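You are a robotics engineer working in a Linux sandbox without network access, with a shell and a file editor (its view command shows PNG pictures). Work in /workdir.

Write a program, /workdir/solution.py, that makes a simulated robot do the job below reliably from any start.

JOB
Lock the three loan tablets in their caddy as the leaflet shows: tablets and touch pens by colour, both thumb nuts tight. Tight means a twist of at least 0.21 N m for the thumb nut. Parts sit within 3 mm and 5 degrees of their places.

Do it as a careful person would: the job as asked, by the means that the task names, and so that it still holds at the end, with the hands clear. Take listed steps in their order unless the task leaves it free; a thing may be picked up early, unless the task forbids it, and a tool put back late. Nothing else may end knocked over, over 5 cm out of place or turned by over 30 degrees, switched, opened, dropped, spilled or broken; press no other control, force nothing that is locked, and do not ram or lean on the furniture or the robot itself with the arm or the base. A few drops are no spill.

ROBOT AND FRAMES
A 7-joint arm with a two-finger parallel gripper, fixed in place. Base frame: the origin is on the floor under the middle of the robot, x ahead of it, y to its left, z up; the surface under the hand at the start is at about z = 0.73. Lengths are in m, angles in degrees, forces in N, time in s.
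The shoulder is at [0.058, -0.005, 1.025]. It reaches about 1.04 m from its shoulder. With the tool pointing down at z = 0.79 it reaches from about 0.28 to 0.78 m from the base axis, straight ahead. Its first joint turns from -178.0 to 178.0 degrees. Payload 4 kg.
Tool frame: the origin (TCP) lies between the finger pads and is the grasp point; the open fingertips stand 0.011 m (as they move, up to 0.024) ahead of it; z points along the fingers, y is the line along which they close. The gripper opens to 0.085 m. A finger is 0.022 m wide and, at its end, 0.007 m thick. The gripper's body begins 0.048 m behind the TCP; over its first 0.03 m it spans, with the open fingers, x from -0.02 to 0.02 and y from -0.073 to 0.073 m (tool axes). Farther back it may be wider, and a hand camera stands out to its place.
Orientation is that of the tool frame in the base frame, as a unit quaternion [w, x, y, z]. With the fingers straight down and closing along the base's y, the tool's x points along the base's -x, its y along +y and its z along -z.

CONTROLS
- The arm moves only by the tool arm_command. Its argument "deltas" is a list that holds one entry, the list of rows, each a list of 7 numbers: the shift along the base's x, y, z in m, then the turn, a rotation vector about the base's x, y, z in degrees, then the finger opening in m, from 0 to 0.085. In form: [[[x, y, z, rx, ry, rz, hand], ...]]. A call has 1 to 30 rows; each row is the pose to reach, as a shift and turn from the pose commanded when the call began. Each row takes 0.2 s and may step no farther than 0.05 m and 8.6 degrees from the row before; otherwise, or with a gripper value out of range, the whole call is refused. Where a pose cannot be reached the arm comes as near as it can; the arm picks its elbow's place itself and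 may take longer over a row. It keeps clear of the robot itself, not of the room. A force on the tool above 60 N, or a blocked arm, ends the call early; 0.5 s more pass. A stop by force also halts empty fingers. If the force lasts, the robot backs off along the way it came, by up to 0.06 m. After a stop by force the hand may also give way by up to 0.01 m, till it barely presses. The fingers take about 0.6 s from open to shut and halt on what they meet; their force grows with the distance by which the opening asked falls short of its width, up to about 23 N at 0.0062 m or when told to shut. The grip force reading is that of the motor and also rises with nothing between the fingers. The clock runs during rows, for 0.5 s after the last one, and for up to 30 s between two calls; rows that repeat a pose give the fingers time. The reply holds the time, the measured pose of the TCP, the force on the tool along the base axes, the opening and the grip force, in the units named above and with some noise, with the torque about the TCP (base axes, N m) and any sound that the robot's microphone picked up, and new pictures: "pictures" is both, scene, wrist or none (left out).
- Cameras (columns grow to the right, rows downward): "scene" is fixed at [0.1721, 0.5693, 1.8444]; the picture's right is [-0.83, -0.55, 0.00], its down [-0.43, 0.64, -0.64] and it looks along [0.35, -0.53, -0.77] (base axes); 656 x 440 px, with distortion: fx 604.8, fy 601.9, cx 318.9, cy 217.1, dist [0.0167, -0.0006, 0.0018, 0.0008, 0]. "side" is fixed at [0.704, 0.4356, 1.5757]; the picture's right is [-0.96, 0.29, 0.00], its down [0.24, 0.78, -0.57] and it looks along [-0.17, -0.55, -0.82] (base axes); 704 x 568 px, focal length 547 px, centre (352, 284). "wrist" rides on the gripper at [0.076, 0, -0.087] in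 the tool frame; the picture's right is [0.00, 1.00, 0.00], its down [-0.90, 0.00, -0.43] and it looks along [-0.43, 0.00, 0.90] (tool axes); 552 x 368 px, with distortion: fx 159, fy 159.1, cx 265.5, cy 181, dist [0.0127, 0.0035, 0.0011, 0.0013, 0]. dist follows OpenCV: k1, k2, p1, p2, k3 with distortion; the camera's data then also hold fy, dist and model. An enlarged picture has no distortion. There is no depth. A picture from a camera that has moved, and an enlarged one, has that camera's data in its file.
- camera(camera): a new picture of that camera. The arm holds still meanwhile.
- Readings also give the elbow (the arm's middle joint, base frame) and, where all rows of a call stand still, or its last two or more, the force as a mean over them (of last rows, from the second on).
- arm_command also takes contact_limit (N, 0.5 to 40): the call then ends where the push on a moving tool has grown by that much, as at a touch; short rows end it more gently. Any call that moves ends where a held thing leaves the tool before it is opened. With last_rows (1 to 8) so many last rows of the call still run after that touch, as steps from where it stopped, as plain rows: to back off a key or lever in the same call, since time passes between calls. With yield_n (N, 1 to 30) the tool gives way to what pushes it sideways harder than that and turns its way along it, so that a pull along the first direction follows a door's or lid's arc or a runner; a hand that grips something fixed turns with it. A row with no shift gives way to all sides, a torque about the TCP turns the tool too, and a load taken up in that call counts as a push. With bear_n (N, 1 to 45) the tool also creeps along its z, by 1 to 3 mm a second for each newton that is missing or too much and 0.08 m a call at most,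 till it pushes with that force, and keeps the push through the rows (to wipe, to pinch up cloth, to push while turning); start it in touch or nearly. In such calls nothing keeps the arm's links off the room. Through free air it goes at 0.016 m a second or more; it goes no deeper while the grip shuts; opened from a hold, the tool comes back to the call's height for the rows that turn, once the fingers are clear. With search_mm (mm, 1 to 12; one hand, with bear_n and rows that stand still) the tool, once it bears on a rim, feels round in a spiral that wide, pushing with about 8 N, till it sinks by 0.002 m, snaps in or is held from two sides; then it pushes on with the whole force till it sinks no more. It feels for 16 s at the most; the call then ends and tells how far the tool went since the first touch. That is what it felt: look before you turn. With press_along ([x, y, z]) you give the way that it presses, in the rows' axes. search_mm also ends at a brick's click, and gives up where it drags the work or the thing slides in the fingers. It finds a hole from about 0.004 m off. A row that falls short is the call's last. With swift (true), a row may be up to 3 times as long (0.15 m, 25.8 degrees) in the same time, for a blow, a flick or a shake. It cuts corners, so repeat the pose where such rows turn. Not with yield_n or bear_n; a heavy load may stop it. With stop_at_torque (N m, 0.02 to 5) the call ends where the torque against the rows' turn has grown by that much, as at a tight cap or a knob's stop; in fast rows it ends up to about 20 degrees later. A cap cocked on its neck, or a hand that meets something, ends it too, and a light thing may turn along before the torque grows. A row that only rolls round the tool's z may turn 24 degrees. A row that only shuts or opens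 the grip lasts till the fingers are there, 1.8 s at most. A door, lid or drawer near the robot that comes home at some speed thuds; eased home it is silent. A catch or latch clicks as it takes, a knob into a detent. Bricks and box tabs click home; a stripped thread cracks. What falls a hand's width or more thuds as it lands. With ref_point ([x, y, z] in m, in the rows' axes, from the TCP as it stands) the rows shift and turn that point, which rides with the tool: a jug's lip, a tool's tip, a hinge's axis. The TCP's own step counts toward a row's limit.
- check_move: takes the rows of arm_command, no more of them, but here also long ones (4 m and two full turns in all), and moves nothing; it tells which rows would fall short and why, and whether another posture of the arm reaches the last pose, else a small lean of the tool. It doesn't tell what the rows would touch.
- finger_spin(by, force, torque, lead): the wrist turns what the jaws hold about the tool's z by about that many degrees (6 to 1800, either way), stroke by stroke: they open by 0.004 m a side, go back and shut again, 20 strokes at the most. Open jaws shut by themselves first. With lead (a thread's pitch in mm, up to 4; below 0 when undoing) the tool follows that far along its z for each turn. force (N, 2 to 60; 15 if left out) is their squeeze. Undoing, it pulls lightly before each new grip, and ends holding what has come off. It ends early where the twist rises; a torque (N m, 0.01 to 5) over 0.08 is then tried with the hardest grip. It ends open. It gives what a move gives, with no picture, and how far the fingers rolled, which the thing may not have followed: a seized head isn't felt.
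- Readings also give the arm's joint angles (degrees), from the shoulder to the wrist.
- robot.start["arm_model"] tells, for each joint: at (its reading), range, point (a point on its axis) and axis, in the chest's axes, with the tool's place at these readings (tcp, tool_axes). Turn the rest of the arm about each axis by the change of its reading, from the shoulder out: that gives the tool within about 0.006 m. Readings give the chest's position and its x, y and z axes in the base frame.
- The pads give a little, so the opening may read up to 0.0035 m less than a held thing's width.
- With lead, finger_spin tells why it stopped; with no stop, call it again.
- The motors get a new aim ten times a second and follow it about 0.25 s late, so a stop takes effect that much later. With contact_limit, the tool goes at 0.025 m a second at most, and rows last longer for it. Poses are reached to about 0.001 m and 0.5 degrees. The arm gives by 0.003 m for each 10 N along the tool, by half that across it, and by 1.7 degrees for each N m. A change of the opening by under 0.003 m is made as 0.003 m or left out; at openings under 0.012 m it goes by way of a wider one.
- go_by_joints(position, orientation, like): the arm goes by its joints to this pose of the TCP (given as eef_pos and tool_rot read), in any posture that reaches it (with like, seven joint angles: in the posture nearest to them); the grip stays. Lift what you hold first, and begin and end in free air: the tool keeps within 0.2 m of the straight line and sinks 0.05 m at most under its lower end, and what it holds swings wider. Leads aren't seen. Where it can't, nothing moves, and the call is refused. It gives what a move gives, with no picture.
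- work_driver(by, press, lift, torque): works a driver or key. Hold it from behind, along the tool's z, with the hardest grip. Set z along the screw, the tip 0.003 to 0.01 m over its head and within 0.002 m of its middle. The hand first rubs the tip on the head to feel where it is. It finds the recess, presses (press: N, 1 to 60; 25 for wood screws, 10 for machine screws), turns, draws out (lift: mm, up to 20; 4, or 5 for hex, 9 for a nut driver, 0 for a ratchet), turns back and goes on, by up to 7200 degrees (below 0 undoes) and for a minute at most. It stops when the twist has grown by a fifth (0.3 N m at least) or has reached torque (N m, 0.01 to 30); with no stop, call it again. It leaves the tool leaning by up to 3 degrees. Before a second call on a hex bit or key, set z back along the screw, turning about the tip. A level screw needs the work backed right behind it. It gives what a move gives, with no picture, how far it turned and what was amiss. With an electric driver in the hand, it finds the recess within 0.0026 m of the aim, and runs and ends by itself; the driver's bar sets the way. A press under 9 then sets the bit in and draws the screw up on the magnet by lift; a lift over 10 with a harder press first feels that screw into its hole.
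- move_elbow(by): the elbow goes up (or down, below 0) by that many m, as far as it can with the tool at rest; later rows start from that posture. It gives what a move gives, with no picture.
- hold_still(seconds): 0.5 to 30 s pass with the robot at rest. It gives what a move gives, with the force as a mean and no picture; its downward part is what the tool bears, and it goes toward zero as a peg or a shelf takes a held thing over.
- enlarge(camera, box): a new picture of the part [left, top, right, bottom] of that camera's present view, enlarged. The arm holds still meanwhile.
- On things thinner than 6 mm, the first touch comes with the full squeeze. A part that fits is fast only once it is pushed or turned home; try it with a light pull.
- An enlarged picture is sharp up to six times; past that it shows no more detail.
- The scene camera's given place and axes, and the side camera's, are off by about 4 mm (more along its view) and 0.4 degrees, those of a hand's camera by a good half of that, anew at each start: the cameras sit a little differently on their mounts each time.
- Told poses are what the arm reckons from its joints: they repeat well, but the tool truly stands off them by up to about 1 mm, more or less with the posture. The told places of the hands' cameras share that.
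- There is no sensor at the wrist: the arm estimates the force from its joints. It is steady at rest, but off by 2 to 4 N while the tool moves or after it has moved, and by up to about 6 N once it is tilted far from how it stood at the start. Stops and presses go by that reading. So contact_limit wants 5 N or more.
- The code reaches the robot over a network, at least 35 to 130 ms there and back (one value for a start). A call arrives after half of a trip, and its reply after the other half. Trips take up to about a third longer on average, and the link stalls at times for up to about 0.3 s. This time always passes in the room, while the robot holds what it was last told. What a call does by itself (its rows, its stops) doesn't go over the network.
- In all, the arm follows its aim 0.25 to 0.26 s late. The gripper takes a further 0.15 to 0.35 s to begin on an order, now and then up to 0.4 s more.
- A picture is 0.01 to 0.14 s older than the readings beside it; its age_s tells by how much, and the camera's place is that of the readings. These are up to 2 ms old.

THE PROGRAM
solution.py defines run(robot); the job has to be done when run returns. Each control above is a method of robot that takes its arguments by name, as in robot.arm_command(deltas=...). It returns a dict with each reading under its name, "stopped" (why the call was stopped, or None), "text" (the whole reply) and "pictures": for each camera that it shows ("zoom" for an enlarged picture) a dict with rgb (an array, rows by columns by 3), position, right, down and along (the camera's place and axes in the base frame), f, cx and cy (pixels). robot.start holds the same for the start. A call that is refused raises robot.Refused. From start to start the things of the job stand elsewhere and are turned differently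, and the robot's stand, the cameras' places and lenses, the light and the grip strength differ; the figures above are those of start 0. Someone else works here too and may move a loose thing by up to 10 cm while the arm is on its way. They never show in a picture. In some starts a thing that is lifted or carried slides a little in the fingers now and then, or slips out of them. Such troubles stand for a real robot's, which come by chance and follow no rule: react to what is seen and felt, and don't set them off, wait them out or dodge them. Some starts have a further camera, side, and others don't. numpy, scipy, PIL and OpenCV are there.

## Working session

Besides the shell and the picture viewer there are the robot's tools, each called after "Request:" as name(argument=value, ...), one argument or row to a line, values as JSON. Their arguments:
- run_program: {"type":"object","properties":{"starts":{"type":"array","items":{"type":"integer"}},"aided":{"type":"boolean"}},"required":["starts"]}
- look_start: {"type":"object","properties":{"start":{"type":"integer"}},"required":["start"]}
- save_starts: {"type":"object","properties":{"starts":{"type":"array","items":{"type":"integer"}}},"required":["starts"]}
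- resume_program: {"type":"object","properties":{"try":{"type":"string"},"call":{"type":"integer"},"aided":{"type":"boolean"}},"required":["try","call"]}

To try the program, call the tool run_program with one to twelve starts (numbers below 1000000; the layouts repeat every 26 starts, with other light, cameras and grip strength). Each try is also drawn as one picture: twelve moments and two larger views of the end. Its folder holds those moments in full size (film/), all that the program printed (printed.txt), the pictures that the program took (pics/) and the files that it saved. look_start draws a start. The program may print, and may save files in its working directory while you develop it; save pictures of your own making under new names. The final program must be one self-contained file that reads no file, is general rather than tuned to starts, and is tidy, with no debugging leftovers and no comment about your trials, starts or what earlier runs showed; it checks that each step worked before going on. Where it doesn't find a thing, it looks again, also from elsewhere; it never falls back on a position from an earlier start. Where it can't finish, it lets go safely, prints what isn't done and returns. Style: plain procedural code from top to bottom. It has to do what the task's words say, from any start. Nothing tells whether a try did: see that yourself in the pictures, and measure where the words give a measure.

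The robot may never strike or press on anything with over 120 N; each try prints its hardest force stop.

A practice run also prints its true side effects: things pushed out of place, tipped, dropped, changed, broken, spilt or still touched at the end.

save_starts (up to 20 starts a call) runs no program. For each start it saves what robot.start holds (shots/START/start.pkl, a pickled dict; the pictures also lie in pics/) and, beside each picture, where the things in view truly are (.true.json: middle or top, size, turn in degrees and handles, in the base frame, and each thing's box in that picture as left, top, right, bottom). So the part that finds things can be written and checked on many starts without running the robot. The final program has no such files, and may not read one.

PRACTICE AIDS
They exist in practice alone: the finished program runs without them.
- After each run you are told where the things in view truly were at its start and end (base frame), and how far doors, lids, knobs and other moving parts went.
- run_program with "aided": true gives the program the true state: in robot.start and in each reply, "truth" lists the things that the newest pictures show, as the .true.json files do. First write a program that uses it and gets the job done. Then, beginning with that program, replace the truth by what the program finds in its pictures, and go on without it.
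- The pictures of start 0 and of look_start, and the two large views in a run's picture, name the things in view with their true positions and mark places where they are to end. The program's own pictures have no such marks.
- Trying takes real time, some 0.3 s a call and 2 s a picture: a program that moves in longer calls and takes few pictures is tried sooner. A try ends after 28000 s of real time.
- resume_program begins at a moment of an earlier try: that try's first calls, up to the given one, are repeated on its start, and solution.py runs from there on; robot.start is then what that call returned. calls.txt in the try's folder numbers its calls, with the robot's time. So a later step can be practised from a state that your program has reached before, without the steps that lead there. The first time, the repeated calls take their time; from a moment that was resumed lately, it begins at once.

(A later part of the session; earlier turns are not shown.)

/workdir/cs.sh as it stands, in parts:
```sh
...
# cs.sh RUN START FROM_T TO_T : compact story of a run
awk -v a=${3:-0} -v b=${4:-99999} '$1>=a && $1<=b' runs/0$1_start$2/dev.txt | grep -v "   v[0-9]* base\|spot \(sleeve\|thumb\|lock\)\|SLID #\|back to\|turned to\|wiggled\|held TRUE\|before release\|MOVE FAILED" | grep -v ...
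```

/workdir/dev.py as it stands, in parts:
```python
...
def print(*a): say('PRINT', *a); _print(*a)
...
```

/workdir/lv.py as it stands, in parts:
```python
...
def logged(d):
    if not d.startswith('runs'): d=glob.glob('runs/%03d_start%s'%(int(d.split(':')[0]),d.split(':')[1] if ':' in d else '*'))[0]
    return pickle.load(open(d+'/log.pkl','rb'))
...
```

Request:
run_program(
  starts=[76,72,99,75,103,67,65,92,57,56,60,61],
  aided=true,
)

```text
start 76: the program ran to its end; ended at 1833 s after 666 calls; force stops 0; side effects: none; picture: runs/056_start76/film.png
truly, at the start (base frame, m): caddy base middle [0.592, -0.098, 0.815], turned -105.0 degrees; loan tablet middle [0.605, 0.183, 0.803], turned -90.0 degrees; loan tablet middle [0.605, 0.215, 0.803], turned -90.0 degrees; loan tablet middle [0.605, 0.248, 0.803], turned -90.0 degrees; divider middle [0.605, 0.28, 0.776], turned -90.0 degrees; divider middle [0.605, 0.307, 0.776], turned -90.0 degrees; divider middle [0.605, 0.334, 0.776], turned -90.0 degrees; divider middle [0.605, 0.361, 0.776], turned -90.0 degrees; touch pen middle [0.63, 0.42, 0.789], turned -90.0 degrees; touch pen middle [0.67, 0.42, 0.789], turned -90.0 degrees; touch pen middle [0.71, 0.42, 0.789], turned -90.0 degrees; lock bar middle [0.747, 0.168, 0.736], turned 95.0 degrees; spacer sleeve middle [0.423, 0.33, 0.748], turned -36.0 degrees; spacer sleeve middle [0.577, 0.389, 0.748], turned 28.0 degrees; thumb nut middle [0.442, 0.121, 0.737], turned 90.0 degrees; thumb nut middle [0.507, 0.075, 0.737], turned -85.0 degrees
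truly, at the end (base frame, m): caddy base middle [0.593, -0.099, 0.815], turned -105.0 degrees; loan tablet middle [0.605, -0.102, 0.805], turned -105.0 degrees; loan tablet middle [0.595, -0.141, 0.805], turned -105.0 degrees; loan tablet middle [0.617, -0.063, 0.805], turned -105.0 degrees; divider middle [0.611, -0.083, 0.778], turned -105.0 degrees; divider middle [0.601, -0.122, 0.778], turned -105.0 degrees; divider middle [0.621, -0.044, 0.778], turned -105.0 degrees; divider middle [0.59, -0.16, 0.778], turned -105.0 degrees; touch pen middle [0.473, -0.109, 0.791], turned -135.0 degrees; touch pen middle [0.493, -0.031, 0.791], turned -134.0 degrees; touch pen middle [0.482, -0.07, 0.791], turned -137.0 degrees; lock bar middle [0.606, -0.102, 0.882], turned 75.0 degrees; spacer sleeve middle [0.629, -0.017, 0.858], turned -81.0 degrees; spacer sleeve middle [0.584, -0.187, 0.858], turned -79.0 degrees; thumb nut middle [0.629, -0.017, 0.895], turned 84.0 degrees; thumb nut middle [0.584, -0.187, 0.895], turned -85.0 degrees
thumb nut: it is no longer where it was
Done: the tablets are locked in their caddy.

start 72: the program ran to its end; ended at 1692 s after 623 calls; force stops 0; side effects: none; picture: runs/056_start72/film.png
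truly, at the start (base frame, m): caddy base middle [0.61, -0.18, 0.815], turned -85.0 degrees; loan tablet middle [0.655, 0.133, 0.803], turned -90.0 degrees; loan tablet middle [0.655, 0.165, 0.803], turned -90.0 degrees; loan tablet middle [0.655, 0.198, 0.803], turned -90.0 degrees; divider middle [0.655, 0.23, 0.776], turned -90.0 degrees; divider middle [0.655, 0.257, 0.776], turned -90.0 degrees; divider middle [0.655, 0.284, 0.776], turned -90.0 degrees; divider middle [0.655, 0.311, 0.776], turned -90.0 degrees; touch pen middle [0.68, 0.37, 0.789], turned -90.0 degrees; touch pen middle [0.72, 0.37, 0.789], turned -90.0 degrees; touch pen middle [0.76, 0.37, 0.789], turned -90.0 degrees; lock bar middle [0.698, 0.0, 0.736], turned 164.0 degrees; spacer sleeve middle [0.546, 0.082, 0.748], turned -83.0 degrees; spacer sleeve middle [0.807, 0.133, 0.748], turned -124.0 degrees; thumb nut middle [0.378, -0.083, 0.737], turned -57.0 degrees; thumb nut middle [0.65, 0.074, 0.737], turned 101.0 degrees
truly, at the end (base frame, m): caddy base middle [0.611, -0.18, 0.815], turned -85.0 degrees; loan tablet middle [0.625, -0.179, 0.805], turned -85.0 degrees; loan tablet middle [0.628, -0.219, 0.805], turned -85.0 degrees; loan tablet middle [0.621, -0.14, 0.805], turned -85.0 degrees; divider middle [0.623, -0.159, 0.778], turned -85.0 degrees; divider middle [0.626, -0.199, 0.778], turned -85.0 degrees; divider middle [0.619, -0.119, 0.778], turned -85.0 degrees; divider middle [0.629, -0.239, 0.778], turned -85.0 degrees; touch pen middle [0.501, -0.23, 0.791], turned -116.0 degrees; touch pen middle [0.494, -0.15, 0.791], turned -130.0 degrees; touch pen middle [0.496, -0.19, 0.791], turned -115.0 degrees; lock bar middle [0.625, -0.178, 0.882], turned 95.0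 degrees; spacer sleeve middle [0.617, -0.091, 0.858], turned -109.0 degrees; spacer sleeve middle [0.632, -0.266, 0.858], turned -149.0 degrees; thumb nut middle [0.617, -0.091, 0.895], turned -50.0 degrees; thumb nut middle [0.632, -0.267, 0.895], turned 85.0 degrees
Done: the tablets are locked in their caddy.

start 99: the program ran to its end; ended at 1904 s after 707 calls; force stops 0; side effects: none; picture: runs/056_start99/film.png
truly, at the start (base frame, m): caddy base middle [0.58, -0.17, 0.815], turned -91.0 degrees; loan tablet middle [0.605, 0.133, 0.803], turned -90.0 degrees; loan tablet middle [0.605, 0.165, 0.803], turned -90.0 degrees; loan tablet middle [0.605, 0.198, 0.803], turned -90.0 degrees; divider middle [0.605, 0.23, 0.776], turned -90.0 degrees; divider middle [0.605, 0.257, 0.776], turned -90.0 degrees; divider middle [0.605, 0.284, 0.776], turned -90.0 degrees; divider middle [0.605, 0.311, 0.776], turned -90.0 degrees; touch pen middle [0.63, 0.37, 0.789], turned -90.0 degrees; touch pen middle [0.67, 0.37, 0.789], turned -90.0 degrees; touch pen middle [0.71, 0.37, 0.789], turned -90.0 degrees; lock bar middle [0.608, 0.035, 0.736], turned -1.0 degrees; spacer sleeve middle [0.559, 0.394, 0.748], turned -142.0 degrees; spacer sleeve middle [0.435, 0.211, 0.748], turned 100.0 degrees; thumb nut middle [0.412, 0.114, 0.737], turned 48.0 degrees; thumb nut middle [0.514, -0.026, 0.737], turned -72.0 degrees
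truly, at the end (base frame, m): caddy base middle [0.58, -0.17, 0.815], turned -91.0 degrees; loan tablet middle [0.594, -0.171, 0.805], turned -91.0 degrees; loan tablet middle [0.594, -0.211, 0.805], turned -91.0 degrees; loan tablet middle [0.595, -0.131, 0.805], turned -91.0 degrees; divider middle [0.595, -0.151, 0.778], turned -91.0 degrees; divider middle [0.594, -0.191, 0.778], turned -91.0 degrees; divider middle [0.595, -0.111, 0.778], turned -91.0 degrees; divider middle [0.593, -0.231, 0.778], turned -91.0 degrees; touch pen middle [0.465, -0.208, 0.791], turned -123.0 degrees; touch pen middle [0.468, -0.128, 0.791], turned -136.0 degrees; touch pen middle [0.466, -0.168, 0.791], turned -121.0 degrees; lock bar middle [0.594, -0.17, 0.882], turned -92.0 degrees; spacer sleeve middle [0.592, -0.259, 0.858], turned 140.0 degrees; spacer sleeve middle [0.597, -0.083, 0.858], turned 66.0 degrees; thumb nut middle [0.596, -0.083, 0.895], turned 23.0 degrees; thumb nut middle [0.592, -0.259, 0.895], turned -95.0 degrees
lock bar: the arm was stopped on its way (stopped in row 13: the held thing left the tool; the commanded pose is now the measured one)
Done: the tablets are locked in their caddy.

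start 75: the program ran to its end; ended at 1969 s after 740 calls; force stops 0; side effects: none; picture: runs/056_start75/film.png
truly, at the start (base frame, m): caddy base middle [0.54, -0.167, 0.815], turned -90.0 degrees; loan tablet middle [0.605, 0.133, 0.803], turned -90.0 degrees; loan tablet middle [0.605, 0.165, 0.803], turned -90.0 degrees; loan tablet middle [0.605, 0.198, 0.803], turned -90.0 degrees; divider middle [0.605, 0.23, 0.776], turned -90.0 degrees; divider middle [0.605, 0.257, 0.776], turned -90.0 degrees; divider middle [0.605, 0.284, 0.776], turned -90.0 degrees; divider middle [0.605, 0.311, 0.776], turned -90.0 degrees; touch pen middle [0.63, 0.37, 0.789], turned -90.0 degrees; touch pen middle [0.67, 0.37, 0.789], turned -90.0 degrees; touch pen middle [0.71, 0.37, 0.789], turned -90.0 degrees; lock bar middle [0.639, -0.002, 0.736], turned 9.0 degrees; spacer sleeve middle [0.363, 0.293, 0.748], turned -54.0 degrees; spacer sleeve middle [0.813, 0.34, 0.748], turned -77.0 degrees; thumb nut middle [0.308, 0.062, 0.737], turned 41.0 degrees; thumb nut middle [0.456, 0.069, 0.737], turned 96.0 degrees
truly, at the end (base frame, m): caddy base middle [0.536, -0.168, 0.815], turned -91.0 degrees; loan tablet middle [0.55, -0.169, 0.805], turned -91.0 degrees; loan tablet middle [0.549, -0.208, 0.805], turned -91.0 degrees; loan tablet middle [0.552, -0.128, 0.805], turned -91.0 degrees; divider middle [0.55, -0.188, 0.778], turned -91.0 degrees; divider middle [0.551, -0.108, 0.778], turned -91.0 degrees; divider middle [0.549, -0.228, 0.778], turned -91.0 degrees; touch pen middle [0.421, -0.206, 0.791], turned -123.0 degrees; touch pen middle [0.423, -0.125, 0.791], turned -136.0 degrees; touch pen middle [0.422, -0.166, 0.791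], turned -121.0 degrees; lock bar middle [0.55, -0.169, 0.882], turned -91.0 degrees; spacer sleeve middle [0.548, -0.256, 0.858], turned -133.0 degrees; spacer sleeve middle [0.552, -0.08, 0.858], turned -111.0 degrees; thumb nut middle [0.465, 0.029, 0.737], turned 39.0 degrees; thumb nut middle [0.548, -0.256, 0.895], turned 51.0 degrees
thumb nut: the arm was stopped on its way (stopped in row 8: the held thing left the tool; the commanded pose is now the measured one)
thumb nut: the arm was stopped on its way (stopped in row 13: the held thing left the tool; the commanded pose is now the measured one)
thumb nut: the arm was stopped on its way (stopped in row 8: the held thing left the tool; the commanded pose is now the measured one)
thumb nut: the arm was stopped on its way (stopped in row 12: the force on the tool changed by as much as was asked; the commanded pose now lies on the row's line, as far along as the tool got)
thumb nut: the arm was stopped on its way (stopped in row 11: the force on the tool changed by as much as was asked; the commanded pose now lies on the row's line, as far along as the tool got)
thumb nut: the arm was stopped on its way (stopped in row 11: the force on the tool changed by as much as was asked; the commanded pose now lies on the row's line, as far along as the tool got)
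thumb nut: the arm was stopped on its way (stopped in row 12: the force on the tool changed by as much as was asked; the commanded pose now lies on the row's line, as far along as the tool got)
thumb nut: the arm was stopped on its way (stopped in row 12: the force on the tool changed by as much as was asked; the commanded pose now lies on the row's line, as far along as the tool got)
thumb nut: the arm was stopped on its way (stopped in row 12: the force on the tool changed by as much as was asked; the commanded pose now lies on the row's line, as far along as the tool got)
thumb nut: the arm was stopped on its way (stopped in row 12: the force on the tool changed by as much as was asked; the commanded pose now lies on the row's line, as far along as the tool got)
Stopped at thumb nut: it does not stay in its place.
Not done: thumb nut

start 103: the program ran to its end; ended at 1665 s after 599 calls; force stops 0; side effects: none; picture: runs/056_start103/film.png
truly, at the start (base frame, m): caddy base middle [0.647, -0.187, 0.815], turned -90.0 degrees; loan tablet middle [0.655, 0.083, 0.803], turned -90.0 degrees; loan tablet middle [0.655, 0.115, 0.803], turned -90.0 degrees; loan tablet middle [0.655, 0.148, 0.803], turned -90.0 degrees; divider middle [0.655, 0.18, 0.776], turned -90.0 degrees; divider middle [0.655, 0.207, 0.776], turned -90.0 degrees; divider middle [0.655, 0.234, 0.776], turned -90.0 degrees; divider middle [0.655, 0.261, 0.776], turned -90.0 degrees; touch pen middle [0.68, 0.32, 0.789], turned -90.0 degrees; touch pen middle [0.72, 0.32, 0.789], turned -90.0 degrees; touch pen middle [0.76, 0.32, 0.789], turned -90.0 degrees; lock bar middle [0.41, -0.054, 0.736], turned 80.0 degrees; spacer sleeve middle [0.72, 0.006, 0.748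], turned -81.0 degrees; spacer sleeve middle [0.813, 0.165, 0.748], turned -37.0 degrees; thumb nut middle [0.555, 0.018, 0.737], turned 5.0 degrees; thumb nut middle [0.58, -0.046, 0.737], turned 98.0 degrees
truly, at the end (base frame, m): caddy base middle [0.647, -0.187, 0.815], turned -90.0 degrees; loan tablet middle [0.662, -0.187, 0.805], turned -90.0 degrees; loan tablet middle [0.662, -0.227, 0.805], turned -90.0 degrees; loan tablet middle [0.661, -0.146, 0.805], turned -90.0 degrees; divider middle [0.661, -0.167, 0.778], turned -90.0 degrees; divider middle [0.661, -0.207, 0.778], turned -90.0 degrees; divider middle [0.66, -0.127, 0.778], turned -90.0 degrees; divider middle [0.661, -0.247, 0.778], turned -90.0 degrees; touch pen middle [0.534, -0.227, 0.791], turned -120.0 degrees; touch pen middle [0.533, -0.147, 0.791], turned -135.0 degrees; touch pen middle [0.533, -0.187, 0.791], turned -120.0 degrees; lock bar middle [0.661, -0.187, 0.882], turned -90.0 degrees; spacer sleeve middle [0.66, -0.098, 0.858], turned -95.0 degrees; spacer sleeve middle [0.661, -0.275, 0.858], turned -66.0 degrees; thumb nut middle [0.66, -0.099, 0.895], turned -2.0 degrees; thumb nut middle [0.661, -0.275, 0.895], turned 18.0 degrees
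Done: the tablets are locked in their caddy.

start 67: the program ran to its end; ended at 1739 s after 627 calls; force stops 0; side effects: none; picture: runs/056_start67/film.png
truly, at the start (base frame, m): caddy base middle [0.525, -0.494, 0.815], turned -99.0 degrees; loan tablet middle [0.605, -0.217, 0.803], turned -90.0 degrees; loan tablet middle [0.605, -0.185, 0.803], turned -90.0 degrees; loan tablet middle [0.605, -0.152, 0.803], turned -90.0 degrees; divider middle [0.605, -0.12, 0.776], turned -90.0 degrees; divider middle [0.605, -0.093, 0.776], turned -90.0 degrees; divider middle [0.605, -0.066, 0.776], turned -90.0 degrees; divider middle [0.605, -0.039, 0.776], turned -90.0 degrees; touch pen middle [0.63, 0.02, 0.789], turned -90.0 degrees; touch pen middle [0.67, 0.02, 0.789], turned -90.0 degrees; touch pen middle [0.71, 0.02, 0.789], turned -90.0 degrees; lock bar middle [0.459, -0.325, 0.736], turned 5.0 degrees; spacer sleeve middle [0.858, 0.036, 0.748], turned -175.0 degrees; spacer sleeve middle [0.36, -0.156, 0.748], turned 80.0 degrees; thumb nut middle [0.421, -0.237, 0.737], turned -68.0 degrees; thumb nut middle [0.62, -0.312, 0.737], turned -21.0 degrees
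truly, at the end (base frame, m): caddy base middle [0.526, -0.493, 0.815], turned -99.0 degrees; loan tablet middle [0.539, -0.496, 0.805], turned -99.0 degrees; loan tablet middle [0.533, -0.535, 0.805], turned -99.0 degrees; loan tablet middle [0.545, -0.456, 0.805], turned -99.0 degrees; divider middle [0.542, -0.476, 0.778], turned -99.0 degrees; divider middle [0.536, -0.515, 0.778], turned -99.0 degrees; divider middle [0.549, -0.436, 0.778], turned -99.0 degrees; divider middle [0.529, -0.554, 0.778], turned -99.0 degrees; touch pen middle [0.407, -0.514, 0.791], turned -99.0 degrees; touch pen middle [0.42, -0.436, 0.791], turned -114.0 degrees; touch pen middle [0.414, -0.474, 0.791], turned -100.0 degrees; lock bar middle [0.54, -0.496, 0.882], turned -99.0 degrees; spacer sleeve middle [0.554, -0.409, 0.858], turned 130.0 degrees; spacer sleeve middle [0.525, -0.583, 0.858], turned -78.0 degrees; thumb nut middle [0.554, -0.409, 0.895], turned -72.0 degrees; thumb nut middle [0.525, -0.582, 0.895], turned -37.0 degrees
Done: the tablets are locked in their caddy.

start 65: the program ran to its end; ended at 1725 s after 643 calls; force stops 0; side effects: none; picture: runs/056_start65/film.png
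truly, at the start (base frame, m): caddy base middle [0.656, -0.109, 0.815], turned -91.0 degrees; loan tablet middle [0.655, 0.183, 0.803], turned -90.0 degrees; loan tablet middle [0.655, 0.215, 0.803], turned -90.0 degrees; loan tablet middle [0.655, 0.248, 0.803], turned -90.0 degrees; divider middle [0.655, 0.28, 0.776], turned -90.0 degrees; divider middle [0.655, 0.307, 0.776], turned -90.0 degrees; divider middle [0.655, 0.334, 0.776], turned -90.0 degrees; divider middle [0.655, 0.361, 0.776], turned -90.0 degrees; touch pen middle [0.68, 0.42, 0.789], turned -90.0 degrees; touch pen middle [0.72, 0.42, 0.789], turned -90.0 degrees; touch pen middle [0.76, 0.42, 0.789], turned -90.0 degrees; lock bar middle [0.703, 0.034, 0.736], turned 2.0 degrees; spacer sleeve middle [0.605, 0.416, 0.748], turned 63.0 degrees; spacer sleeve middle [0.614, 0.127, 0.748], turned -135.0 degrees; thumb nut middle [0.529, 0.126, 0.737], turned 39.0 degrees; thumb nut middle [0.536, 0.068, 0.737], turned -92.0 degrees
truly, at the end (base frame, m): caddy base middle [0.656, -0.109, 0.815], turned -91.0 degrees; loan tablet middle [0.671, -0.11, 0.805], turned -91.0 degrees; loan tablet middle [0.67, -0.149, 0.805], turned -91.0 degrees; loan tablet middle [0.67, -0.07, 0.805], turned -91.0 degrees; divider middle [0.67, -0.09, 0.778], turned -91.0 degrees; divider middle [0.67, -0.13, 0.778], turned -91.0 degrees; divider middle [0.671, -0.05, 0.778], turned -91.0 degrees; divider middle [0.669, -0.169, 0.778], turned -91.0 degrees; touch pen middle [0.542, -0.148, 0.791], turned -121.0 degrees; touch pen middle [0.542, -0.068, 0.791], turned -121.0 degrees; touch pen middle [0.542, -0.108, 0.791], turned -105.0 degrees; lock bar middle [0.671, -0.11, 0.882], turned -91.0 degrees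; spacer sleeve middle [0.669, -0.198, 0.858], turned 16.0 degrees; spacer sleeve middle [0.672, -0.022, 0.858], turned -153.0 degrees; thumb nut middle [0.671, -0.022, 0.895], turned 32.0 degrees; thumb nut middle [0.669, -0.198, 0.895], turned -110.0 degrees
lock bar: it did not come up flat between the fingers (stopped in row 7: the held thing left the tool; the commanded pose is now the measured one)
Done: the tablets are locked in their caddy.

start 92: the program ran to its end; ended at 1911 s after 715 calls; force stops 0; side effects: none; picture: runs/056_start92/film.png
truly, at the start (base frame, m): caddy base middle [0.619, -0.227, 0.815], turned -85.0 degrees; loan tablet middle [0.605, 0.083, 0.803], turned -90.0 degrees; loan tablet middle [0.605, 0.115, 0.803], turned -90.0 degrees; loan tablet middle [0.605, 0.148, 0.803], turned -90.0 degrees; divider middle [0.605, 0.18, 0.776], turned -90.0 degrees; divider middle [0.605, 0.207, 0.776], turned -90.0 degrees; divider middle [0.605, 0.234, 0.776], turned -90.0 degrees; divider middle [0.605, 0.261, 0.776], turned -90.0 degrees; touch pen middle [0.63, 0.32, 0.789], turned -90.0 degrees; touch pen middle [0.67, 0.32, 0.789], turned -90.0 degrees; touch pen middle [0.71, 0.32, 0.789], turned -90.0 degrees; lock bar middle [0.347, -0.109, 0.736], turned -105.0 degrees; spacer sleeve middle [0.46, 0.092, 0.748], turned 105.0 degrees; spacer sleeve middle [0.76, 0.302, 0.748], turned -162.0 degrees; thumb nut middle [0.431, -0.007, 0.737], turned 101.0 degrees; thumb nut middle [0.615, -0.001, 0.737], turned 102.0 degrees
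truly, at the end (base frame, m): caddy base middle [0.624, -0.229, 0.815], turned -84.0 degrees; loan tablet middle [0.638, -0.228, 0.805], turned -85.0 degrees; loan tablet middle [0.642, -0.268, 0.805], turned -85.0 degrees; loan tablet middle [0.636, -0.192, 0.805], turned -84.0 degrees; divider middle [0.636, -0.208, 0.778], turned -85.0 degrees; divider middle [0.64, -0.248, 0.778], turned -85.0 degrees; divider middle [0.632, -0.168, 0.778], turned -85.0 degrees; divider middle [0.644, -0.288, 0.778], turned -85.0 degrees; touch pen middle [0.514, -0.28, 0.791], turned -116.0 degrees; touch pen middle [0.507, -0.2, 0.791], turned -129.0 degrees; touch pen middle [0.511, -0.24, 0.791], turned -114.0 degrees; lock bar middle [0.638, -0.228, 0.882], turned -85.0 degrees; spacer sleeve middle [0.646, -0.316, 0.858], turned 64.0 degrees; spacer sleeve middle [0.63, -0.14, 0.858], turned 157.0 degrees; thumb nut middle [0.521, 0.025, 0.737], turned -131.0 degrees; thumb nut middle [0.647, -0.316, 0.895], turned 87.0 degrees
thumb nut: it does not go in
thumb nut: it is no longer where it was
thumb nut: the arm was stopped on its way (stopped in row 11: the held thing left the tool; the commanded pose is now the measured one)
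thumb nut: the arm was stopped on its way (stopped in row 14: the arm was blocked (hand on something outside); the commanded pose is now the measured one)
thumb nut: the arm was stopped on its way (stopped in row 12: the arm was blocked (hand on something outside); the commanded pose is now the measured one)
thumb nut: the arm was stopped on its way (stopped in row 14: the arm was blocked (hand on something outside); the commanded pose is now the measured one)
thumb nut: the arm was stopped on its way (stopped in row 12: the arm was blocked (hand on something outside); the commanded pose is now the measured one)
thumb nut: the arm was stopped on its way (stopped in row 14: the arm was blocked (hand on something outside); the commanded pose is now the measured one)
thumb nut: the arm was stopped on its way (stopped in row 15: the arm was blocked (hand on something outside); the commanded pose is now the measured one)
Stopped at thumb nut: it does not stay in its place.
Not done: pink touch pen, thumb nut

start 57: the program ran to its end; ended at 1656 s after 602 calls; force stops 0; side effects: none; picture: runs/056_start57/film.png
truly, at the start (base frame, m): caddy base middle [0.67, -0.181, 0.815], turned -96.0 degrees; loan tablet middle [0.655, 0.133, 0.803], turned -90.0 degrees; loan tablet middle [0.655, 0.165, 0.803], turned -90.0 degrees; loan tablet middle [0.655, 0.198, 0.803], turned -90.0 degrees; divider middle [0.655, 0.23, 0.776], turned -90.0 degrees; divider middle [0.655, 0.257, 0.776], turned -90.0 degrees; divider middle [0.655, 0.284, 0.776], turned -90.0 degrees; divider middle [0.655, 0.311, 0.776], turned -90.0 degrees; touch pen middle [0.68, 0.37, 0.789], turned -90.0 degrees; touch pen middle [0.72, 0.37, 0.789], turned -90.0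 degrees; touch pen middle [0.76, 0.37, 0.789], turned -90.0 degrees; lock bar middle [0.634, -0.015, 0.736], turned 6.0 degrees; spacer sleeve middle [0.419, 0.176, 0.748], turned 153.0 degrees; spacer sleeve middle [0.469, 0.157, 0.748], turned 76.0 degrees; thumb nut middle [0.542, 0.07, 0.737], turned -138.0 degrees; thumb nut middle [0.616, 0.091, 0.737], turned -73.0 degrees
truly, at the end (base frame, m): caddy base middle [0.671, -0.181, 0.815], turned -96.0 degrees; loan tablet middle [0.686, -0.182, 0.805], turned -96.0 degrees; loan tablet middle [0.68, -0.222, 0.805], turned -96.0 degrees; loan tablet middle [0.689, -0.142, 0.805], turned -96.0 degrees; divider middle [0.687, -0.162, 0.778], turned -96.0 degrees; divider middle [0.683, -0.202, 0.778], turned -96.0 degrees; divider middle [0.691, -0.122, 0.778], turned -96.0 degrees; divider middle [0.679, -0.242, 0.778], turned -96.0 degrees; touch pen middle [0.554, -0.209, 0.791], turned -126.0 degrees; touch pen middle [0.562, -0.13, 0.791], turned -141.0 degrees; touch pen middle [0.558, -0.169, 0.791], turned -126.0 degrees; lock bar middle [0.685, -0.182, 0.882], turned -96.0 degrees; spacer sleeve middle [0.694, -0.095, 0.858], turned 116.0 degrees; spacer sleeve middle [0.677, -0.27, 0.858], turned 43.0 degrees; thumb nut middle [0.694, -0.095, 0.895], turned -155.0 degrees; thumb nut middle [0.676, -0.27, 0.895], turned -162.0 degrees
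Done: the tablets are locked in their caddy.

start 56: the program ran to its end; ended at 1666 s after 611 calls; force stops 0; side effects: none; picture: runs/056_start56/film.png
truly, at the start (base frame, m): caddy base middle [0.62, -0.118, 0.815], turned -88.0 degrees; loan tablet middle [0.605, 0.183, 0.803], turned -90.0 degrees; loan tablet middle [0.605, 0.215, 0.803], turned -90.0 degrees; loan tablet middle [0.605, 0.248, 0.803], turned -90.0 degrees; divider middle [0.605, 0.28, 0.776], turned -90.0 degrees; divider middle [0.605, 0.307, 0.776], turned -90.0 degrees; divider middle [0.605, 0.334, 0.776], turned -90.0 degrees; divider middle [0.605, 0.361, 0.776], turned -90.0 degrees; touch pen middle [0.63, 0.42, 0.789], turned -90.0 degrees; touch pen middle [0.67, 0.42, 0.789], turned -90.0 degrees; touch pen middle [0.71, 0.42, 0.789], turned -90.0 degrees; lock bar middle [0.612, 0.034, 0.736], turned 2.0 degrees; spacer sleeve middle [0.502, 0.077, 0.748], turned 164.0 degrees; spacer sleeve middle [0.55, 0.087, 0.748], turned 37.0 degrees; thumb nut middle [0.45, 0.079, 0.737], turned -114.0 degrees; thumb nut middle [0.437, 0.026, 0.737], turned 175.0 degrees
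truly, at the end (base frame, m): caddy base middle [0.619, -0.118, 0.815], turned -88.0 degrees; loan tablet middle [0.634, -0.118, 0.805], turned -88.0 degrees; loan tablet middle [0.634, -0.157, 0.805], turned -88.0 degrees; loan tablet middle [0.632, -0.077, 0.805], turned -88.0 degrees; divider middle [0.632, -0.097, 0.778], turned -88.0 degrees; divider middle [0.634, -0.137, 0.778], turned -88.0 degrees; divider middle [0.631, -0.057, 0.778], turned -88.0 degrees; divider middle [0.635, -0.177, 0.778], turned -88.0 degrees; touch pen middle [0.507, -0.161, 0.791], turned -119.0 degrees; touch pen middle [0.504, -0.081, 0.791], turned -133.0 degrees; touch pen middle [0.506, -0.121, 0.791], turned -118.0 degrees; lock bar middle [0.633, -0.118, 0.882], turned -88.0 degrees; spacer sleeve middle [0.636, -0.205, 0.858], turned 142.0 degrees; spacer sleeve middle [0.631, -0.029, 0.858], turned 24.0 degrees; thumb nut middle [0.63, -0.029, 0.895], turned -100.0 degrees; thumb nut middle [0.636, -0.205, 0.895], turned 174.0 degrees
thumb nut: it is no longer where it was
Done: the tablets are locked in their caddy.

start 60: the program ran to its end; ended at 1701 s after 626 calls; force stops 0; side effects: none; picture: runs/056_start60/film.png
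truly, at the start (base frame, m): caddy base middle [0.649, -0.213, 0.815], turned -86.0 degrees; loan tablet middle [0.655, 0.083, 0.803], turned -90.0 degrees; loan tablet middle [0.655, 0.115, 0.803], turned -90.0 degrees; loan tablet middle [0.655, 0.148, 0.803], turned -90.0 degrees; divider middle [0.655, 0.18, 0.776], turned -90.0 degrees; divider middle [0.655, 0.207, 0.776], turned -90.0 degrees; divider middle [0.655, 0.234, 0.776], turned -90.0 degrees; divider middle [0.655, 0.261, 0.776], turned -90.0 degrees; touch pen middle [0.68, 0.32, 0.789], turned -90.0 degrees; touch pen middle [0.72, 0.32, 0.789], turned -90.0 degrees; touch pen middle [0.76, 0.32, 0.789], turned -90.0 degrees; lock bar middle [0.627, -0.049, 0.736], turned -6.0 degrees; spacer sleeve middle [0.452, 0.151, 0.748], turned -150.0 degrees; spacer sleeve middle [0.549, 0.311, 0.748], turned -166.0 degrees; thumb nut middle [0.538, 0.037, 0.737], turned 14.0 degrees; thumb nut middle [0.59, 0.031, 0.737], turned -87.0 degrees
truly, at the end (base frame, m): caddy base middle [0.649, -0.213, 0.815], turned -86.0 degrees; loan tablet middle [0.663, -0.213, 0.805], turned -86.0 degrees; loan tablet middle [0.665, -0.252, 0.805], turned -86.0 degrees; loan tablet middle [0.659, -0.173, 0.805], turned 94.0 degrees; divider middle [0.662, -0.192, 0.778], turned -86.0 degrees; divider middle [0.664, -0.232, 0.778], turned -86.0 degrees; divider middle [0.659, -0.153, 0.778], turned -86.0 degrees; divider middle [0.667, -0.272, 0.778], turned -86.0 degrees; touch pen middle [0.539, -0.261, 0.791], turned -116.0 degrees; touch pen middle [0.533, -0.181, 0.791], turned -131.0 degrees; touch pen middle [0.536, -0.221, 0.791], turned -116.0 degrees; lock bar middle [0.663, -0.213, 0.882], turned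 -86.0 degrees; spacer sleeve middle [0.657, -0.124, 0.858], turned -175.0 degrees; spacer sleeve middle [0.669, -0.3, 0.858], turned 135.0 degrees; thumb nut middle [0.669, -0.3, 0.895], turned -36.0 degrees; thumb nut middle [0.657, -0.125, 0.895], turned -154.0 degrees
Done: the tablets are locked in their caddy.

start 61: the program ran to its end; ended at 1788 s after 670 calls; force stops 0; side effects: none; picture: runs/056_start61/film.png
truly, at the start (base frame, m): caddy base middle [0.649, -0.155, 0.815], turned -92.0 degrees; loan tablet middle [0.655, 0.133, 0.803], turned -90.0 degrees; loan tablet middle [0.655, 0.165, 0.803], turned -90.0 degrees; loan tablet middle [0.655, 0.198, 0.803], turned -90.0 degrees; divider middle [0.655, 0.23, 0.776], turned -90.0 degrees; divider middle [0.655, 0.257, 0.776], turned -90.0 degrees; divider middle [0.655, 0.284, 0.776], turned -90.0 degrees; divider middle [0.655, 0.311, 0.776], turned -90.0 degrees; touch pen middle [0.68, 0.37, 0.789], turned -90.0 degrees; touch pen middle [0.72, 0.37, 0.789], turned -90.0 degrees; touch pen middle [0.76, 0.37, 0.789], turned -90.0 degrees; lock bar middle [0.632, 0.019, 0.736], turned 0.0 degrees; spacer sleeve middle [0.609, 0.338, 0.748], turned 140.0 degrees; spacer sleeve middle [0.457, 0.168, 0.748], turned -69.0 degrees; thumb nut middle [0.465, -0.013, 0.737], turned 20.0 degrees; thumb nut middle [0.516, 0.071, 0.737], turned -84.0 degrees
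truly, at the end (base frame, m): caddy base middle [0.65, -0.155, 0.815], turned -92.0 degrees; loan tablet middle [0.665, -0.155, 0.805], turned -92.0 degrees; loan tablet middle [0.662, -0.195, 0.805], turned -92.0 degrees; loan tablet middle [0.666, -0.116, 0.805], turned -92.0 degrees; divider middle [0.664, -0.136, 0.778], turned -92.0 degrees; divider middle [0.663, -0.176, 0.778], turned -92.0 degrees; divider middle [0.666, -0.096, 0.778], turned -92.0 degrees; divider middle [0.662, -0.216, 0.778], turned -92.0 degrees; touch pen middle [0.535, -0.191, 0.791], turned -122.0 degrees; touch pen middle [0.537, -0.111, 0.791], turned -137.0 degrees; touch pen middle [0.536, -0.151, 0.791], turned -124.0 degrees; lock bar middle [0.664, -0.155, 0.882], turned -92.0 degrees; spacer sleeve middle [0.661, -0.243, 0.858], turned 33.0 degrees; spacer sleeve middle [0.667, -0.068, 0.858], turned -104.0 degrees; thumb nut middle [0.661, -0.244, 0.895], turned 11.0 degrees; thumb nut middle [0.667, -0.068, 0.895], turned -95.0 degrees
Done: the tablets are locked in their caddy.
```

```bash
cd /workdir; ls runs/056_start60; grep -n "INSTALL tablet\|grip\|rack " runs/056_start60/dev.txt | sed -n 1,14p | cut -c1-150; echo; awk '/INSTALL thumb/{n++} n>=2' runs/056_start75/dev.txt | grep -v "v[0-9]* base\|spot \(sleeve\|thumb\|lock\)\|back to\|turned to\|wiggled" | sed 's/np.float64//g; s/the commanded pose.*//; s/  */ /g' | cut -c1-190 | head -70
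```

```text
calls.txt
dev.txt
film
film.png
log.pkl
pics
printed.txt
solution.py
5:  46.8    v0 spot rack True
6:  59.0 rack [655.4 115.8 730.2] 0.0 cpu 9.5
9:  64.6   grip (32, 0.026, -0.018, -7) 0 0 ease 3.3
24: 132.6   grip (32, 0.026, -0.018, -7) 0 0 ease 3.1
39: 195.3   grip (24, 0.026, 0, -7) 0 0 ease 3.9
54: 257.3   grip (8, 0.021, -0.018, -18) 0 0 ease 3.4
68: 312.1 INSTALL tablet pink [ 0. 40.] call 117
70: 317.6   grip (-16, 0.03, 0, 0) 180 180 ease 3.2
83: 382.8 INSTALL tablet teal [0. 0.] call 143
85: 387.4   grip (0, 0.03, 0, 0) 0 0 ease 4.0
98: 438.5 INSTALL tablet yellow [  0. -40.] call 167
100: 443.7   grip (16, 0.03, 0, 0) 0 0 ease 4.0
115: 505.0   grip (16, 0.028, 0, 0) 30 345 ease 4.0
129: 565.8   grip (16, 0.028, 0, 0) 30 0 ease 3.9

1505.5 INSTALL thumb nut None [ 0. 88.] call 554
1512.1 v104 thumb nut [0.2 0.1 0. 0. ] 1.00 TRUE [ 0.5 0.7 -0.2] tilt 0
1512.1 grip (-8, 0.0115, 0, 0) 15 15 ease 4.0
1518.1 v105 thumb nut [-0.4 0.5 0. 0. ] 1.00 TRUE [ 0.9 0.2 -0.2] tilt 0
1524.2 taken gap 0.0301 hold [ 0. 0. -0.2] F 24.7 call 562
1534.2 SOUND #565 ['heard: thud']
1534.2 SLID #565 thumb nut ['travel', 'move', 'move'] z 948 TRUE [ -17.7 24.2 -179.4] tilt 0 [-0.8, 0.9, -0.3] 0.0
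1534.2 #565 arm_command ['heard: thud', 'stopped in row 13: the held thing left the tool; 
1534.2 MOVE FAILED the arm was stopped on its way (stopped in row 13: the held thing left the tool; 
1534.2 PRINT thumb nut: the arm was stopped on its way (stopped in row 13: the held thing left the tool; 
1535.4 SLID #566 thumb nut ['run', 'install', 'recover'] z 948 TRUE [ -18.3 24.7 -191.2] tilt 0 [0.0, 2.5, 0.0] 0.0
1547.7 v106 thumb nut [1.9 0. 0. 0. ] 0.01 TRUE [172. -75.8 -0.2] tilt 0
1547.7 v106 thumb nut [0. 0. 0. 0.] 0.00 TRUE [166.9 -75.8 -0.2] tilt 0
1547.7 v106 thumb nut [0. 0. 0. 0.] 0.00 TRUE [169. -80.8 -0.2] tilt 0
1547.7 v106 thumb nut [1.6 2.8 0. 0. ] 0.01 TRUE [172.3 -85.6 -0.2] tilt 0
1547.7 v106 thumb nut [ 0. -2.3 0. 0. ] 0.00 TRUE [178.8 -78.5 -0.2] tilt 0
1547.7 v106 thumb nut [-1.4 1.7 0. 0. ] 0.01 TRUE [182.3 -77.5 -0.2] tilt 0
1547.7 v106 thumb nut [0. 0. 0. 0.] 0.00 TRUE [178.9 -70.9 -0.2] tilt 0
1547.7 v106 thumb nut [0. 0. 0. 0.] 0.00 TRUE [173.9 -68.8 -0.2] tilt 0
1547.7 v106 thumb nut [0. 0. 0. 0.] 0.00 TRUE [169. -70.9 -0.2] tilt 0
1552.7 v108 thumb nut [ 3.6 -3.2 0. 0. ] 0.14 TRUE [ -3.5 -172.5 -7.2] tilt 0
1552.7 v108 thumb nut [-3.4 -3.3 0. 0. ] 0.14 TRUE [ -3.6 -172.5 -7.2] tilt 0
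1552.7 v108 thumb nut [-0.7 -5. 0. 0. ] 0.14 TRUE [ -4.2 -175.7 -7.2] tilt 0
1552.7 v108 thumb nut [-3.6 5.2 0. 0. ] 0.11 TRUE [ -67.9 52.7 -165.2] tilt 0
1552.7 v108 thumb nut [1.2 1.5 0. 0. ] 0.11 TRUE [ 3.8 -182.2 -7.2] tilt 0
1552.7 v108 thumb nut [ 3.9 -3.3 0. 0. ] 0.22 TRUE [ 3.1 -172.4 -7.2] tilt 0
1552.7 v108 thumb nut [1.8 1.7 0. 0. ] 0.17 TRUE [ 3.2 -172.5 -7.2] tilt 0
1552.7 v108 thumb nut [-0.4 3.6 0. 0. ] 0.19 TRUE [ 0.4 -172.3 -7.2] tilt 0
1552.7 v108 thumb nut [-1.4 1.7 0. 0. ] 0.19 TRUE [ -3.5 -172.5 -7.2] tilt 0
1561.8 v110 thumb nut [-0. -0.1 0. 0. ] 1.00 TRUE [ 1.1 0.5 -0.2] tilt 0
1572.4 v111 stray thumb nut [-124.6 -180.2 6.8] axis [ 0.1 -1.5 57.3] 0.81 0.81 TRUE [ 0.7 0.4 -0. ] tilt 0
1572.4 grip (0, 0.0115, 0, 0) 0 15 ease 4.0
1580.1 v115 thumb nut [-0.3 0.3 0. 0. ] 1.00 TRUE [ 1. 0.2 -0.2] tilt 0
1586.2 taken gap 0.0296 hold [ 0.1 0. -0.4] F 24.7 call 594
1591.5 SLID #596 thumb nut ['lift', 'move', 'move'] z 869 TRUE [ -27. 73.7 -103.4] tilt 77 [0.4, 0.5, -0.6] 0.0
1591.5 #596 arm_command ['stopped in row 8: the held thing left the tool; 
1591.5 MOVE FAILED the arm was stopped on its way (stopped in row 8: the held thing left the tool; 
1591.5 PRINT thumb nut: the arm was stopped on its way (stopped in row 8: the held thing left the tool; 
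1592.7 SLID #597 thumb nut ['run', 'install', 'recover'] z 869 TRUE [ -14.9 43.6 -113.3] tilt 180 [1.1, 0.2, -1.5] 0.0
1607.1 v116 thumb nut [1.2 0.5 0. 0. ] 0.03 TRUE [-16.2 42.7 -0.2] tilt 180
1607.1 v116 thumb nut [-1.1 -0.2 0. 0. ] 0.00 TRUE [-20.9 43.3 -0.2] tilt 180
1607.1 v116 thumb nut [ 1.9 -1.4 0. 0. ] 0.01 TRUE [-21.9 39.6 -0.2] tilt 180
1607.1 v116 thumb nut [0. 0. 0. 0.] 0.00 TRUE [-15. 36.2 -0.2] tilt 180
1607.1 v116 thumb nut [-1.1 1.5 0. 0. ] 0.04 TRUE [-8.9 36.7 -0.2] tilt 180
1607.1 v116 thumb nut [ 1.7 -1.7 0. 0. ] 0.01 TRUE [-9.7 44.9 -0.2] tilt 180
1607.1 v116 thumb nut [-2.5 -1. 0. 0. ] 0.00 TRUE [-7.5 49.1 -0.2] tilt 180
1607.1 v116 thumb nut [2.2 6. 0. 0. ] 0.01 TRUE [-17.1 44.2 -0.2] tilt 180
1607.1 v116 thumb nut [-1.5 0.4 0. 0. ] 0.00 TRUE [-18.4 47.7 -0.2] tilt 180
1618.9 v117 stray thumb nut [-139.8 -136.6 3.2] axis [ 0.7 -0.7 57.3] 0.83 0.83 TRUE [-0.1 -0.1 3.6] tilt 180
1618.9 grip (58, 0.02, 0, 0) 0 None ease 3.1
1637.0 #617 arm_command ["stopped in row 12: the force on the tool changed by as much as was asked; 
1637.0 MOVE FAILED the arm was stopped on its way (stopped in row 12: the force on the tool changed by as much as was asked; 
1637.0 PRINT thumb nut: the arm was stopped on its way (stopped in row 12: the force on the tool changed by as much as was asked; 
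1668.4 v121 stray thumb nut [-140.1 -136.7 7.1] axis [ 2.2 0.9 -57.3] 0.83 0.83 TRUE [0.2 0.1 0.3] tilt 180
1668.4 grip (58, 0.02, 0, 0) 0 None ease 3.1
1686.0 #635 arm_command ["stopped in row 11: the force on the tool changed by as much as was asked; 
1686.0 MOVE FAILED the arm was stopped on its way (stopped in row 11: the force on the tool changed by as much as was asked; 
1686.0 PRINT thumb nut: the arm was stopped on its way (stopped in row 11: the force on the tool changed by as much as was asked; 
1717.4 v125 stray thumb nut [-140.5 -136.6 6.4] axis [ -0.9 0.3 -57.3] 0.69 0.69 TRUE [ 0.6 0.2 -0.4] tilt 180
1717.4 grip (58, 0.02, 0, 0) 0 None ease 3.1
1734.8 #653 arm_command ["stopped in row 11: the force on the tool changed by as much as was asked; 
1734.8 MOVE FAILED the arm was stopped on its way (stopped in row 11: the force on the tool changed by as much as was asked; 
1734.8 PRINT thumb nut: the arm was stopped on its way (stopped in row 11: the force on the tool changed by as much as was asked; 
1766.1 v129 stray thumb nut [-140.1 -136.8 6.9] axis [ 1.5 2. -57.2] 0.86 0.86 TRUE [0.2 0. 0.1] tilt 180
1766.1 grip (58, 0.02, 0, 0) 0 None ease 3.1
1784.2 #671 arm_command ["stopped in row 12: the force on the tool changed by as much as was asked; 
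1784.2 MOVE FAILED the arm was stopped on its way (stopped in row 12: the force on the tool changed by as much as was asked; 
1784.2 PRINT thumb nut: the arm was stopped on its way (stopped in row 12: the force on the tool changed by as much as was asked; 
1815.5 v133 stray thumb nut [-140.1 -136.6 7.1] axis [ 1.5 1.1 -57.3] 0.83 0.83 TRUE [0.2 0.2 0.3] tilt 180
1815.5 grip (58, 0.02, 0, 0) 0 None ease 3.1
```

```bash
cd /workdir && awk '/INSTALL thumb/{n++} n>=2' runs/056_start92/dev.txt | grep -v "spot \(sleeve\|thumb\|lock\)\|back to\|turned to" | sed 's/np.float64//g; s/the commanded pose.*//; s/  */ /g; s/stopped in row/row/' | cut -c1-190 | head -75
```

```text
1525.2 INSTALL thumb nut None [ 0. 88.] call 558
1531.5 v102 thumb nut [-0. -0.1 0. 0. ] 1.00 TRUE [-0.1 -0.5 -0. ] tilt 0
1531.5 grip (0, 0.0115, 0, 0) 0 15 ease 4.0
1537.5 v103 thumb nut [-2.1 9.3 0. 0. ] 0.00 TRUE [ 65.1 -54.8 -0. ] tilt 0
1537.5 PRINT thumb nut: it is no longer where it was
1553.7 v104 thumb nut [-6.3 -1.6 0. 0. ] 0.01 TRUE [ 69.3 -43.9 -0. ] tilt 0
1553.7 v104 thumb nut [-5.9 -1.4 0. 0. ] 0.06 TRUE [ 61.8 -44.1 -0. ] tilt 0
1553.7 v104 thumb nut [1.2 3.5 0. 0. ] 0.03 TRUE [ 56.8 -53.9 -0. ] tilt 0
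1553.7 v104 thumb nut [-0.9 -2.1 0. 0. ] 0.06 TRUE [ 63.8 -50.4 -0. ] tilt 0
1553.7 v104 thumb nut [-3.7 -0.1 0. 0. ] 0.03 TRUE [ 71.6 -50.3 -0. ] tilt 0
1553.7 v104 thumb nut [-3.6 7.6 0. 0. ] 0.04 TRUE [ 73.6 -53. -0. ] tilt 0
1553.7 v104 thumb nut [-2.5 0.6 0. 0. ] 0.04 TRUE [ 70.4 -41.1 -0. ] tilt 0
1553.7 v104 thumb nut [0.5 1.9 0. 0. ] 0.03 TRUE [ 62.4 -40.4 -0. ] tilt 0
1553.7 v104 thumb nut [ 2.8 -0.1 0. 0. ] 0.03 TRUE [ 55.2 -40.4 -0. ] tilt 0
1558.4 v105 base [ 0.3 0.2 -0.2 -0. ] 0.95
1558.4 v106 thumb nut [-2.8 -2.9 0. -0. ] 0.28 TRUE [ 2.1 -173.5 -7. ] tilt 0
1558.4 v106 thumb nut [-2.4 -2.6 0. -0. ] 0.19 TRUE [ -5.2 -173.8 -7. ] tilt 0
1558.4 v106 thumb nut [-0.3 0.5 0. -0. ] 0.14 TRUE [ -5.2 -181.8 -7. ] tilt 0
1558.4 v106 thumb nut [-3.5 0.1 0. -0. ] 0.22 TRUE [ 2.9 -183.4 -7. ] tilt 0
1558.4 v106 thumb nut [ 2. -3.2 0. -0. ] 0.19 TRUE [ 2.3 -178.2 -7. ] tilt 0
1558.4 v106 thumb nut [-1.7 0.6 0. -0. ] 0.11 TRUE [ 8.1 -177. -7. ] tilt 0
1558.4 v106 thumb nut [ 2.3 2.1 0. -0. ] 0.25 TRUE [ 2.1 -173.6 -7. ] tilt 0
1558.4 v106 thumb nut [-3.4 2.6 0. -0. ] 0.22 TRUE [ 2.8 -172. -7. ] tilt 0
1558.4 v106 thumb nut [-1. 2.8 0. -0. ] 0.19 TRUE [ -4.6 -174.3 -7. ] tilt 0
1565.8 v108 thumb nut [-0.2 -0.2 0. 0. ] 1.00 TRUE [-0.1 -0.3 -0. ] tilt 0
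1565.8 grip (0, 0.0115, 0, 0) 0 15 ease 4.0
1571.5 v109 thumb nut [ 0. -0.4 0. 0. ] 0.98 TRUE [-0.1 0.1 -0. ] tilt 0
1577.8 taken gap 0.0288 hold [0.1 0. 0.5] F 33.1 call 583
1581.2 SLID #584 thumb nut ['install', 'fit_in', 'lift'] z 790 TRUE [ 0.3 -0.5 -2.3] tilt 0 [1.0, 1.3, -2.2] 0.0288
1583.9 SOUND #585 ['heard: thud']
1583.9 SLID #585 thumb nut ['lift', 'move', 'move'] z 921 TRUE [ 26.5 102.4 -164.4] tilt 180 [0.6, 1.1, -2.4] 0.0
1583.9 #585 arm_command ['heard: thud', 'row 11: the held thing left the tool; 
1583.9 MOVE FAILED the arm was stopped on its way (row 11: the held thing left the tool; 
1583.9 PRINT thumb nut: the arm was stopped on its way (row 11: the held thing left the tool; 
1597.5 v110 thumb nut [0.7 1.5 0. 0. ] 0.06 TRUE [ 25.2 100.6 -0. ] tilt 180
1597.5 v110 thumb nut [-2. -2.5 0. 0. ] 0.01 TRUE [ 20.9 104.6 -0. ] tilt 180
1597.5 v110 thumb nut [-1.2 4.9 0. 0. ] 0.03 TRUE [22.1 92.3 -0. ] tilt 180
1597.5 v110 thumb nut [ 0.6 -5.5 0. 0. ] 0.04 TRUE [ 25.3 100.6 -0. ] tilt 180
1597.5 v110 thumb nut [-2. 1.8 0. 0. ] 0.03 TRUE [32.9 95.4 -0. ] tilt 180
1597.5 v110 thumb nut [-7. 2.1 0. 0. ] 0.01 TRUE [ 39.9 100. -0. ] tilt 180
1597.5 v110 thumb nut [1. 2.8 0. 0. ] 0.03 TRUE [ 29.8 104.3 -0. ] tilt 180
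1597.5 v110 thumb nut [0.8 0.6 0. 0. ] 0.03 TRUE [ 25.1 108.6 -0. ] tilt 180
1597.5 v110 thumb nut [-1.7 1.3 0. 0. ] 0.03 TRUE [ 22.7 105.8 -0. ] tilt 180
1601.7 v111 base [-0.1 -0.3 -0.2 0. ] 0.98
1601.7 v112 thumb nut [-2.7 -2.7 0. 0. ] 0.25 TRUE [ 2.1 -173.3 -7. ] tilt 0
1601.7 v112 thumb nut [-4.3 -2.7 0. 0. ] 0.14 TRUE [ -3.4 -173.3 -7. ] tilt 0
1601.7 v112 thumb nut [-0.2 -1.8 0. 0. ] 0.17 TRUE [ -5.4 -179.2 -7. ] tilt 0
1601.7 v112 thumb nut [-3.5 -0.3 0. 0. ] 0.11 TRUE [ 2.8 -182.8 -7. ] tilt 0
1601.7 v112 thumb nut [1.6 1.3 0. 0. ] 0.11 TRUE [ 2.7 -182.3 -7. ] tilt 0
1601.7 v112 thumb nut [ 4.4 -2.7 0. 0. ] 0.25 TRUE [ 2. -173.3 -7. ] tilt 0
1601.7 v112 thumb nut [2.4 2.2 0. 0. ] 0.25 TRUE [ 1.9 -173.3 -7. ] tilt 0
1601.7 v112 thumb nut [-3.3 1.3 0. 0. ] 0.22 TRUE [ 2.7 -170.4 -7. ] tilt 0
1601.7 v112 thumb nut [-0.4 2.2 0. 0. ] 0.31 TRUE [ -5.2 -173.3 -7. ] tilt 0
1608.5 v114 thumb nut [-0. 1.1 0. 0. ] 0.90 TRUE [-0.3 0.3 -0. ] tilt 180
1619.2 v115 stray thumb nut [-84.9 -66.3 2.3] axis [ 0.1 -0.2 57.3] 0.87 0.80 TRUE [-0.6 0.1 4.7] tilt 180
1619.2 PRESS (array([-84. , -65. , 38.8]), -83, (10.0)) to [-84.9 -96.3 7. ] 0
1642.4 SLID TO [-82.9 -94.1 7.1] cpu 2.0
1659.0 v119 stray thumb nut [-84.3 -90.5 6.5] axis [ -0.3 2.1 -57.3] 0.83 0.83 TRUE [-0.2 0.6 -0.6] tilt 180
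1659.0 grip (65, 0.02, 0, 0) 0 None ease 3.2
1669.6 #624 arm_command ['the wrist leant on something, up to 70 N', 'hardest press of base, trunk or arm so far: 70 N', 'stops so far: 1', 'row 14: the arm was blocked (hand on something ou
1669.6 MOVE FAILED the arm was stopped on its way (row 14: the arm was blocked (hand on something outside); 
1669.6 PRINT thumb nut: the arm was stopped on its way (row 14: the arm was blocked (hand on something outside); 
1699.4 v123 stray thumb nut [-84.4 -90.6 6.6] axis [ -0.8 -0.2 -57.3] 0.82 0.82 TRUE [-0.1 0.6 -0.3] tilt 180
1699.4 grip (65, 0.02, 0, 0) 0 None ease 3.2
1710.0 #639 arm_command ['the wrist leant on something, up to 15 N', 'hardest press of base, trunk or arm so far: 70 N', 'stops so far: 2', 'row 12: the arm was blocked (hand on something ou
1710.0 MOVE FAILED the arm was stopped on its way (row 12: the arm was blocked (hand on something outside); 
1710.0 PRINT thumb nut: the arm was stopped on its way (row 12: the arm was blocked (hand on something outside); 
1740.2 v127 stray thumb nut [-84.5 -90.7 6.6] axis [ -0.6 0.5 -57.3] 0.83 0.83 TRUE [-0. 0.5 -0.4] tilt 180
1740.2 grip (65, 0.02, 0, 0) 0 None ease 3.2
1751.0 #654 arm_command ['the wrist leant on something, up to 67 N', 'hardest press of base, trunk or arm so far: 70 N', 'stops so far: 3', 'row 14: the arm was blocked (hand on something ou
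1751.0 MOVE FAILED the arm was stopped on its way (row 14: the arm was blocked (hand on something outside); 
1751.0 PRINT thumb nut: the arm was stopped on its way (row 14: the arm was blocked (hand on something outside); 
1781.3 v131 stray thumb nut [-84.4 -90.4 7. ] axis [ -1.1 0.5 -57.3] 0.83 0.83 TRUE [-0.2 0.8 0. ] tilt 180
1781.3 grip (65, 0.02, 0, 0) 0 None ease 3.2
1791.6 #669 arm_command ['the wrist leant on something, up to 15 N', 'hardest press of base, trunk or arm so far: 70 N', 'stops so far: 4', 'row 12: the arm was blocked (hand on something ou
```

```bash
cd /workdir && export OMP_NUM_THREADS=1 OPENBLAS_NUM_THREADS=1; python3 - <<'E'
from lv import *
L=logged('56:60'); print([(n,l['tag']) for n,l in enumerate(L[:10])])
L=logged('56:75'); print([(n,l['tag']) for n,l in enumerate(L) if 115<n<123])
E
python3 lv.py 56:60/7+56:61/7+56:75/116,121+56:92/114,119 3 420 nofit
```

```text
[(0, 'find_base/survey'), (1, 'find_base/track_base'), (2, 'prepare/calibrate'), (3, 'prepare/calibrate'), (4, 'prepare/calibrate'), (5, 'prepare/calibrate'), (6, 'calibrate/fit_fingers'), (7, 'prepare/find_rack'), (8, 'inspect_place/inspect'), (9, 'fit_in/grasp')]
[(116, 'inspect_place/inspect'), (117, 'inspect_stray/views_about'), (118, 'inspect_stray/views_about'), (119, 'inspect_stray/views_about'), (120, 'inspect_stray/views_about'), (121, 'inspect_stray/views_about'), (122, 'inspect_stray/views_about')]
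```

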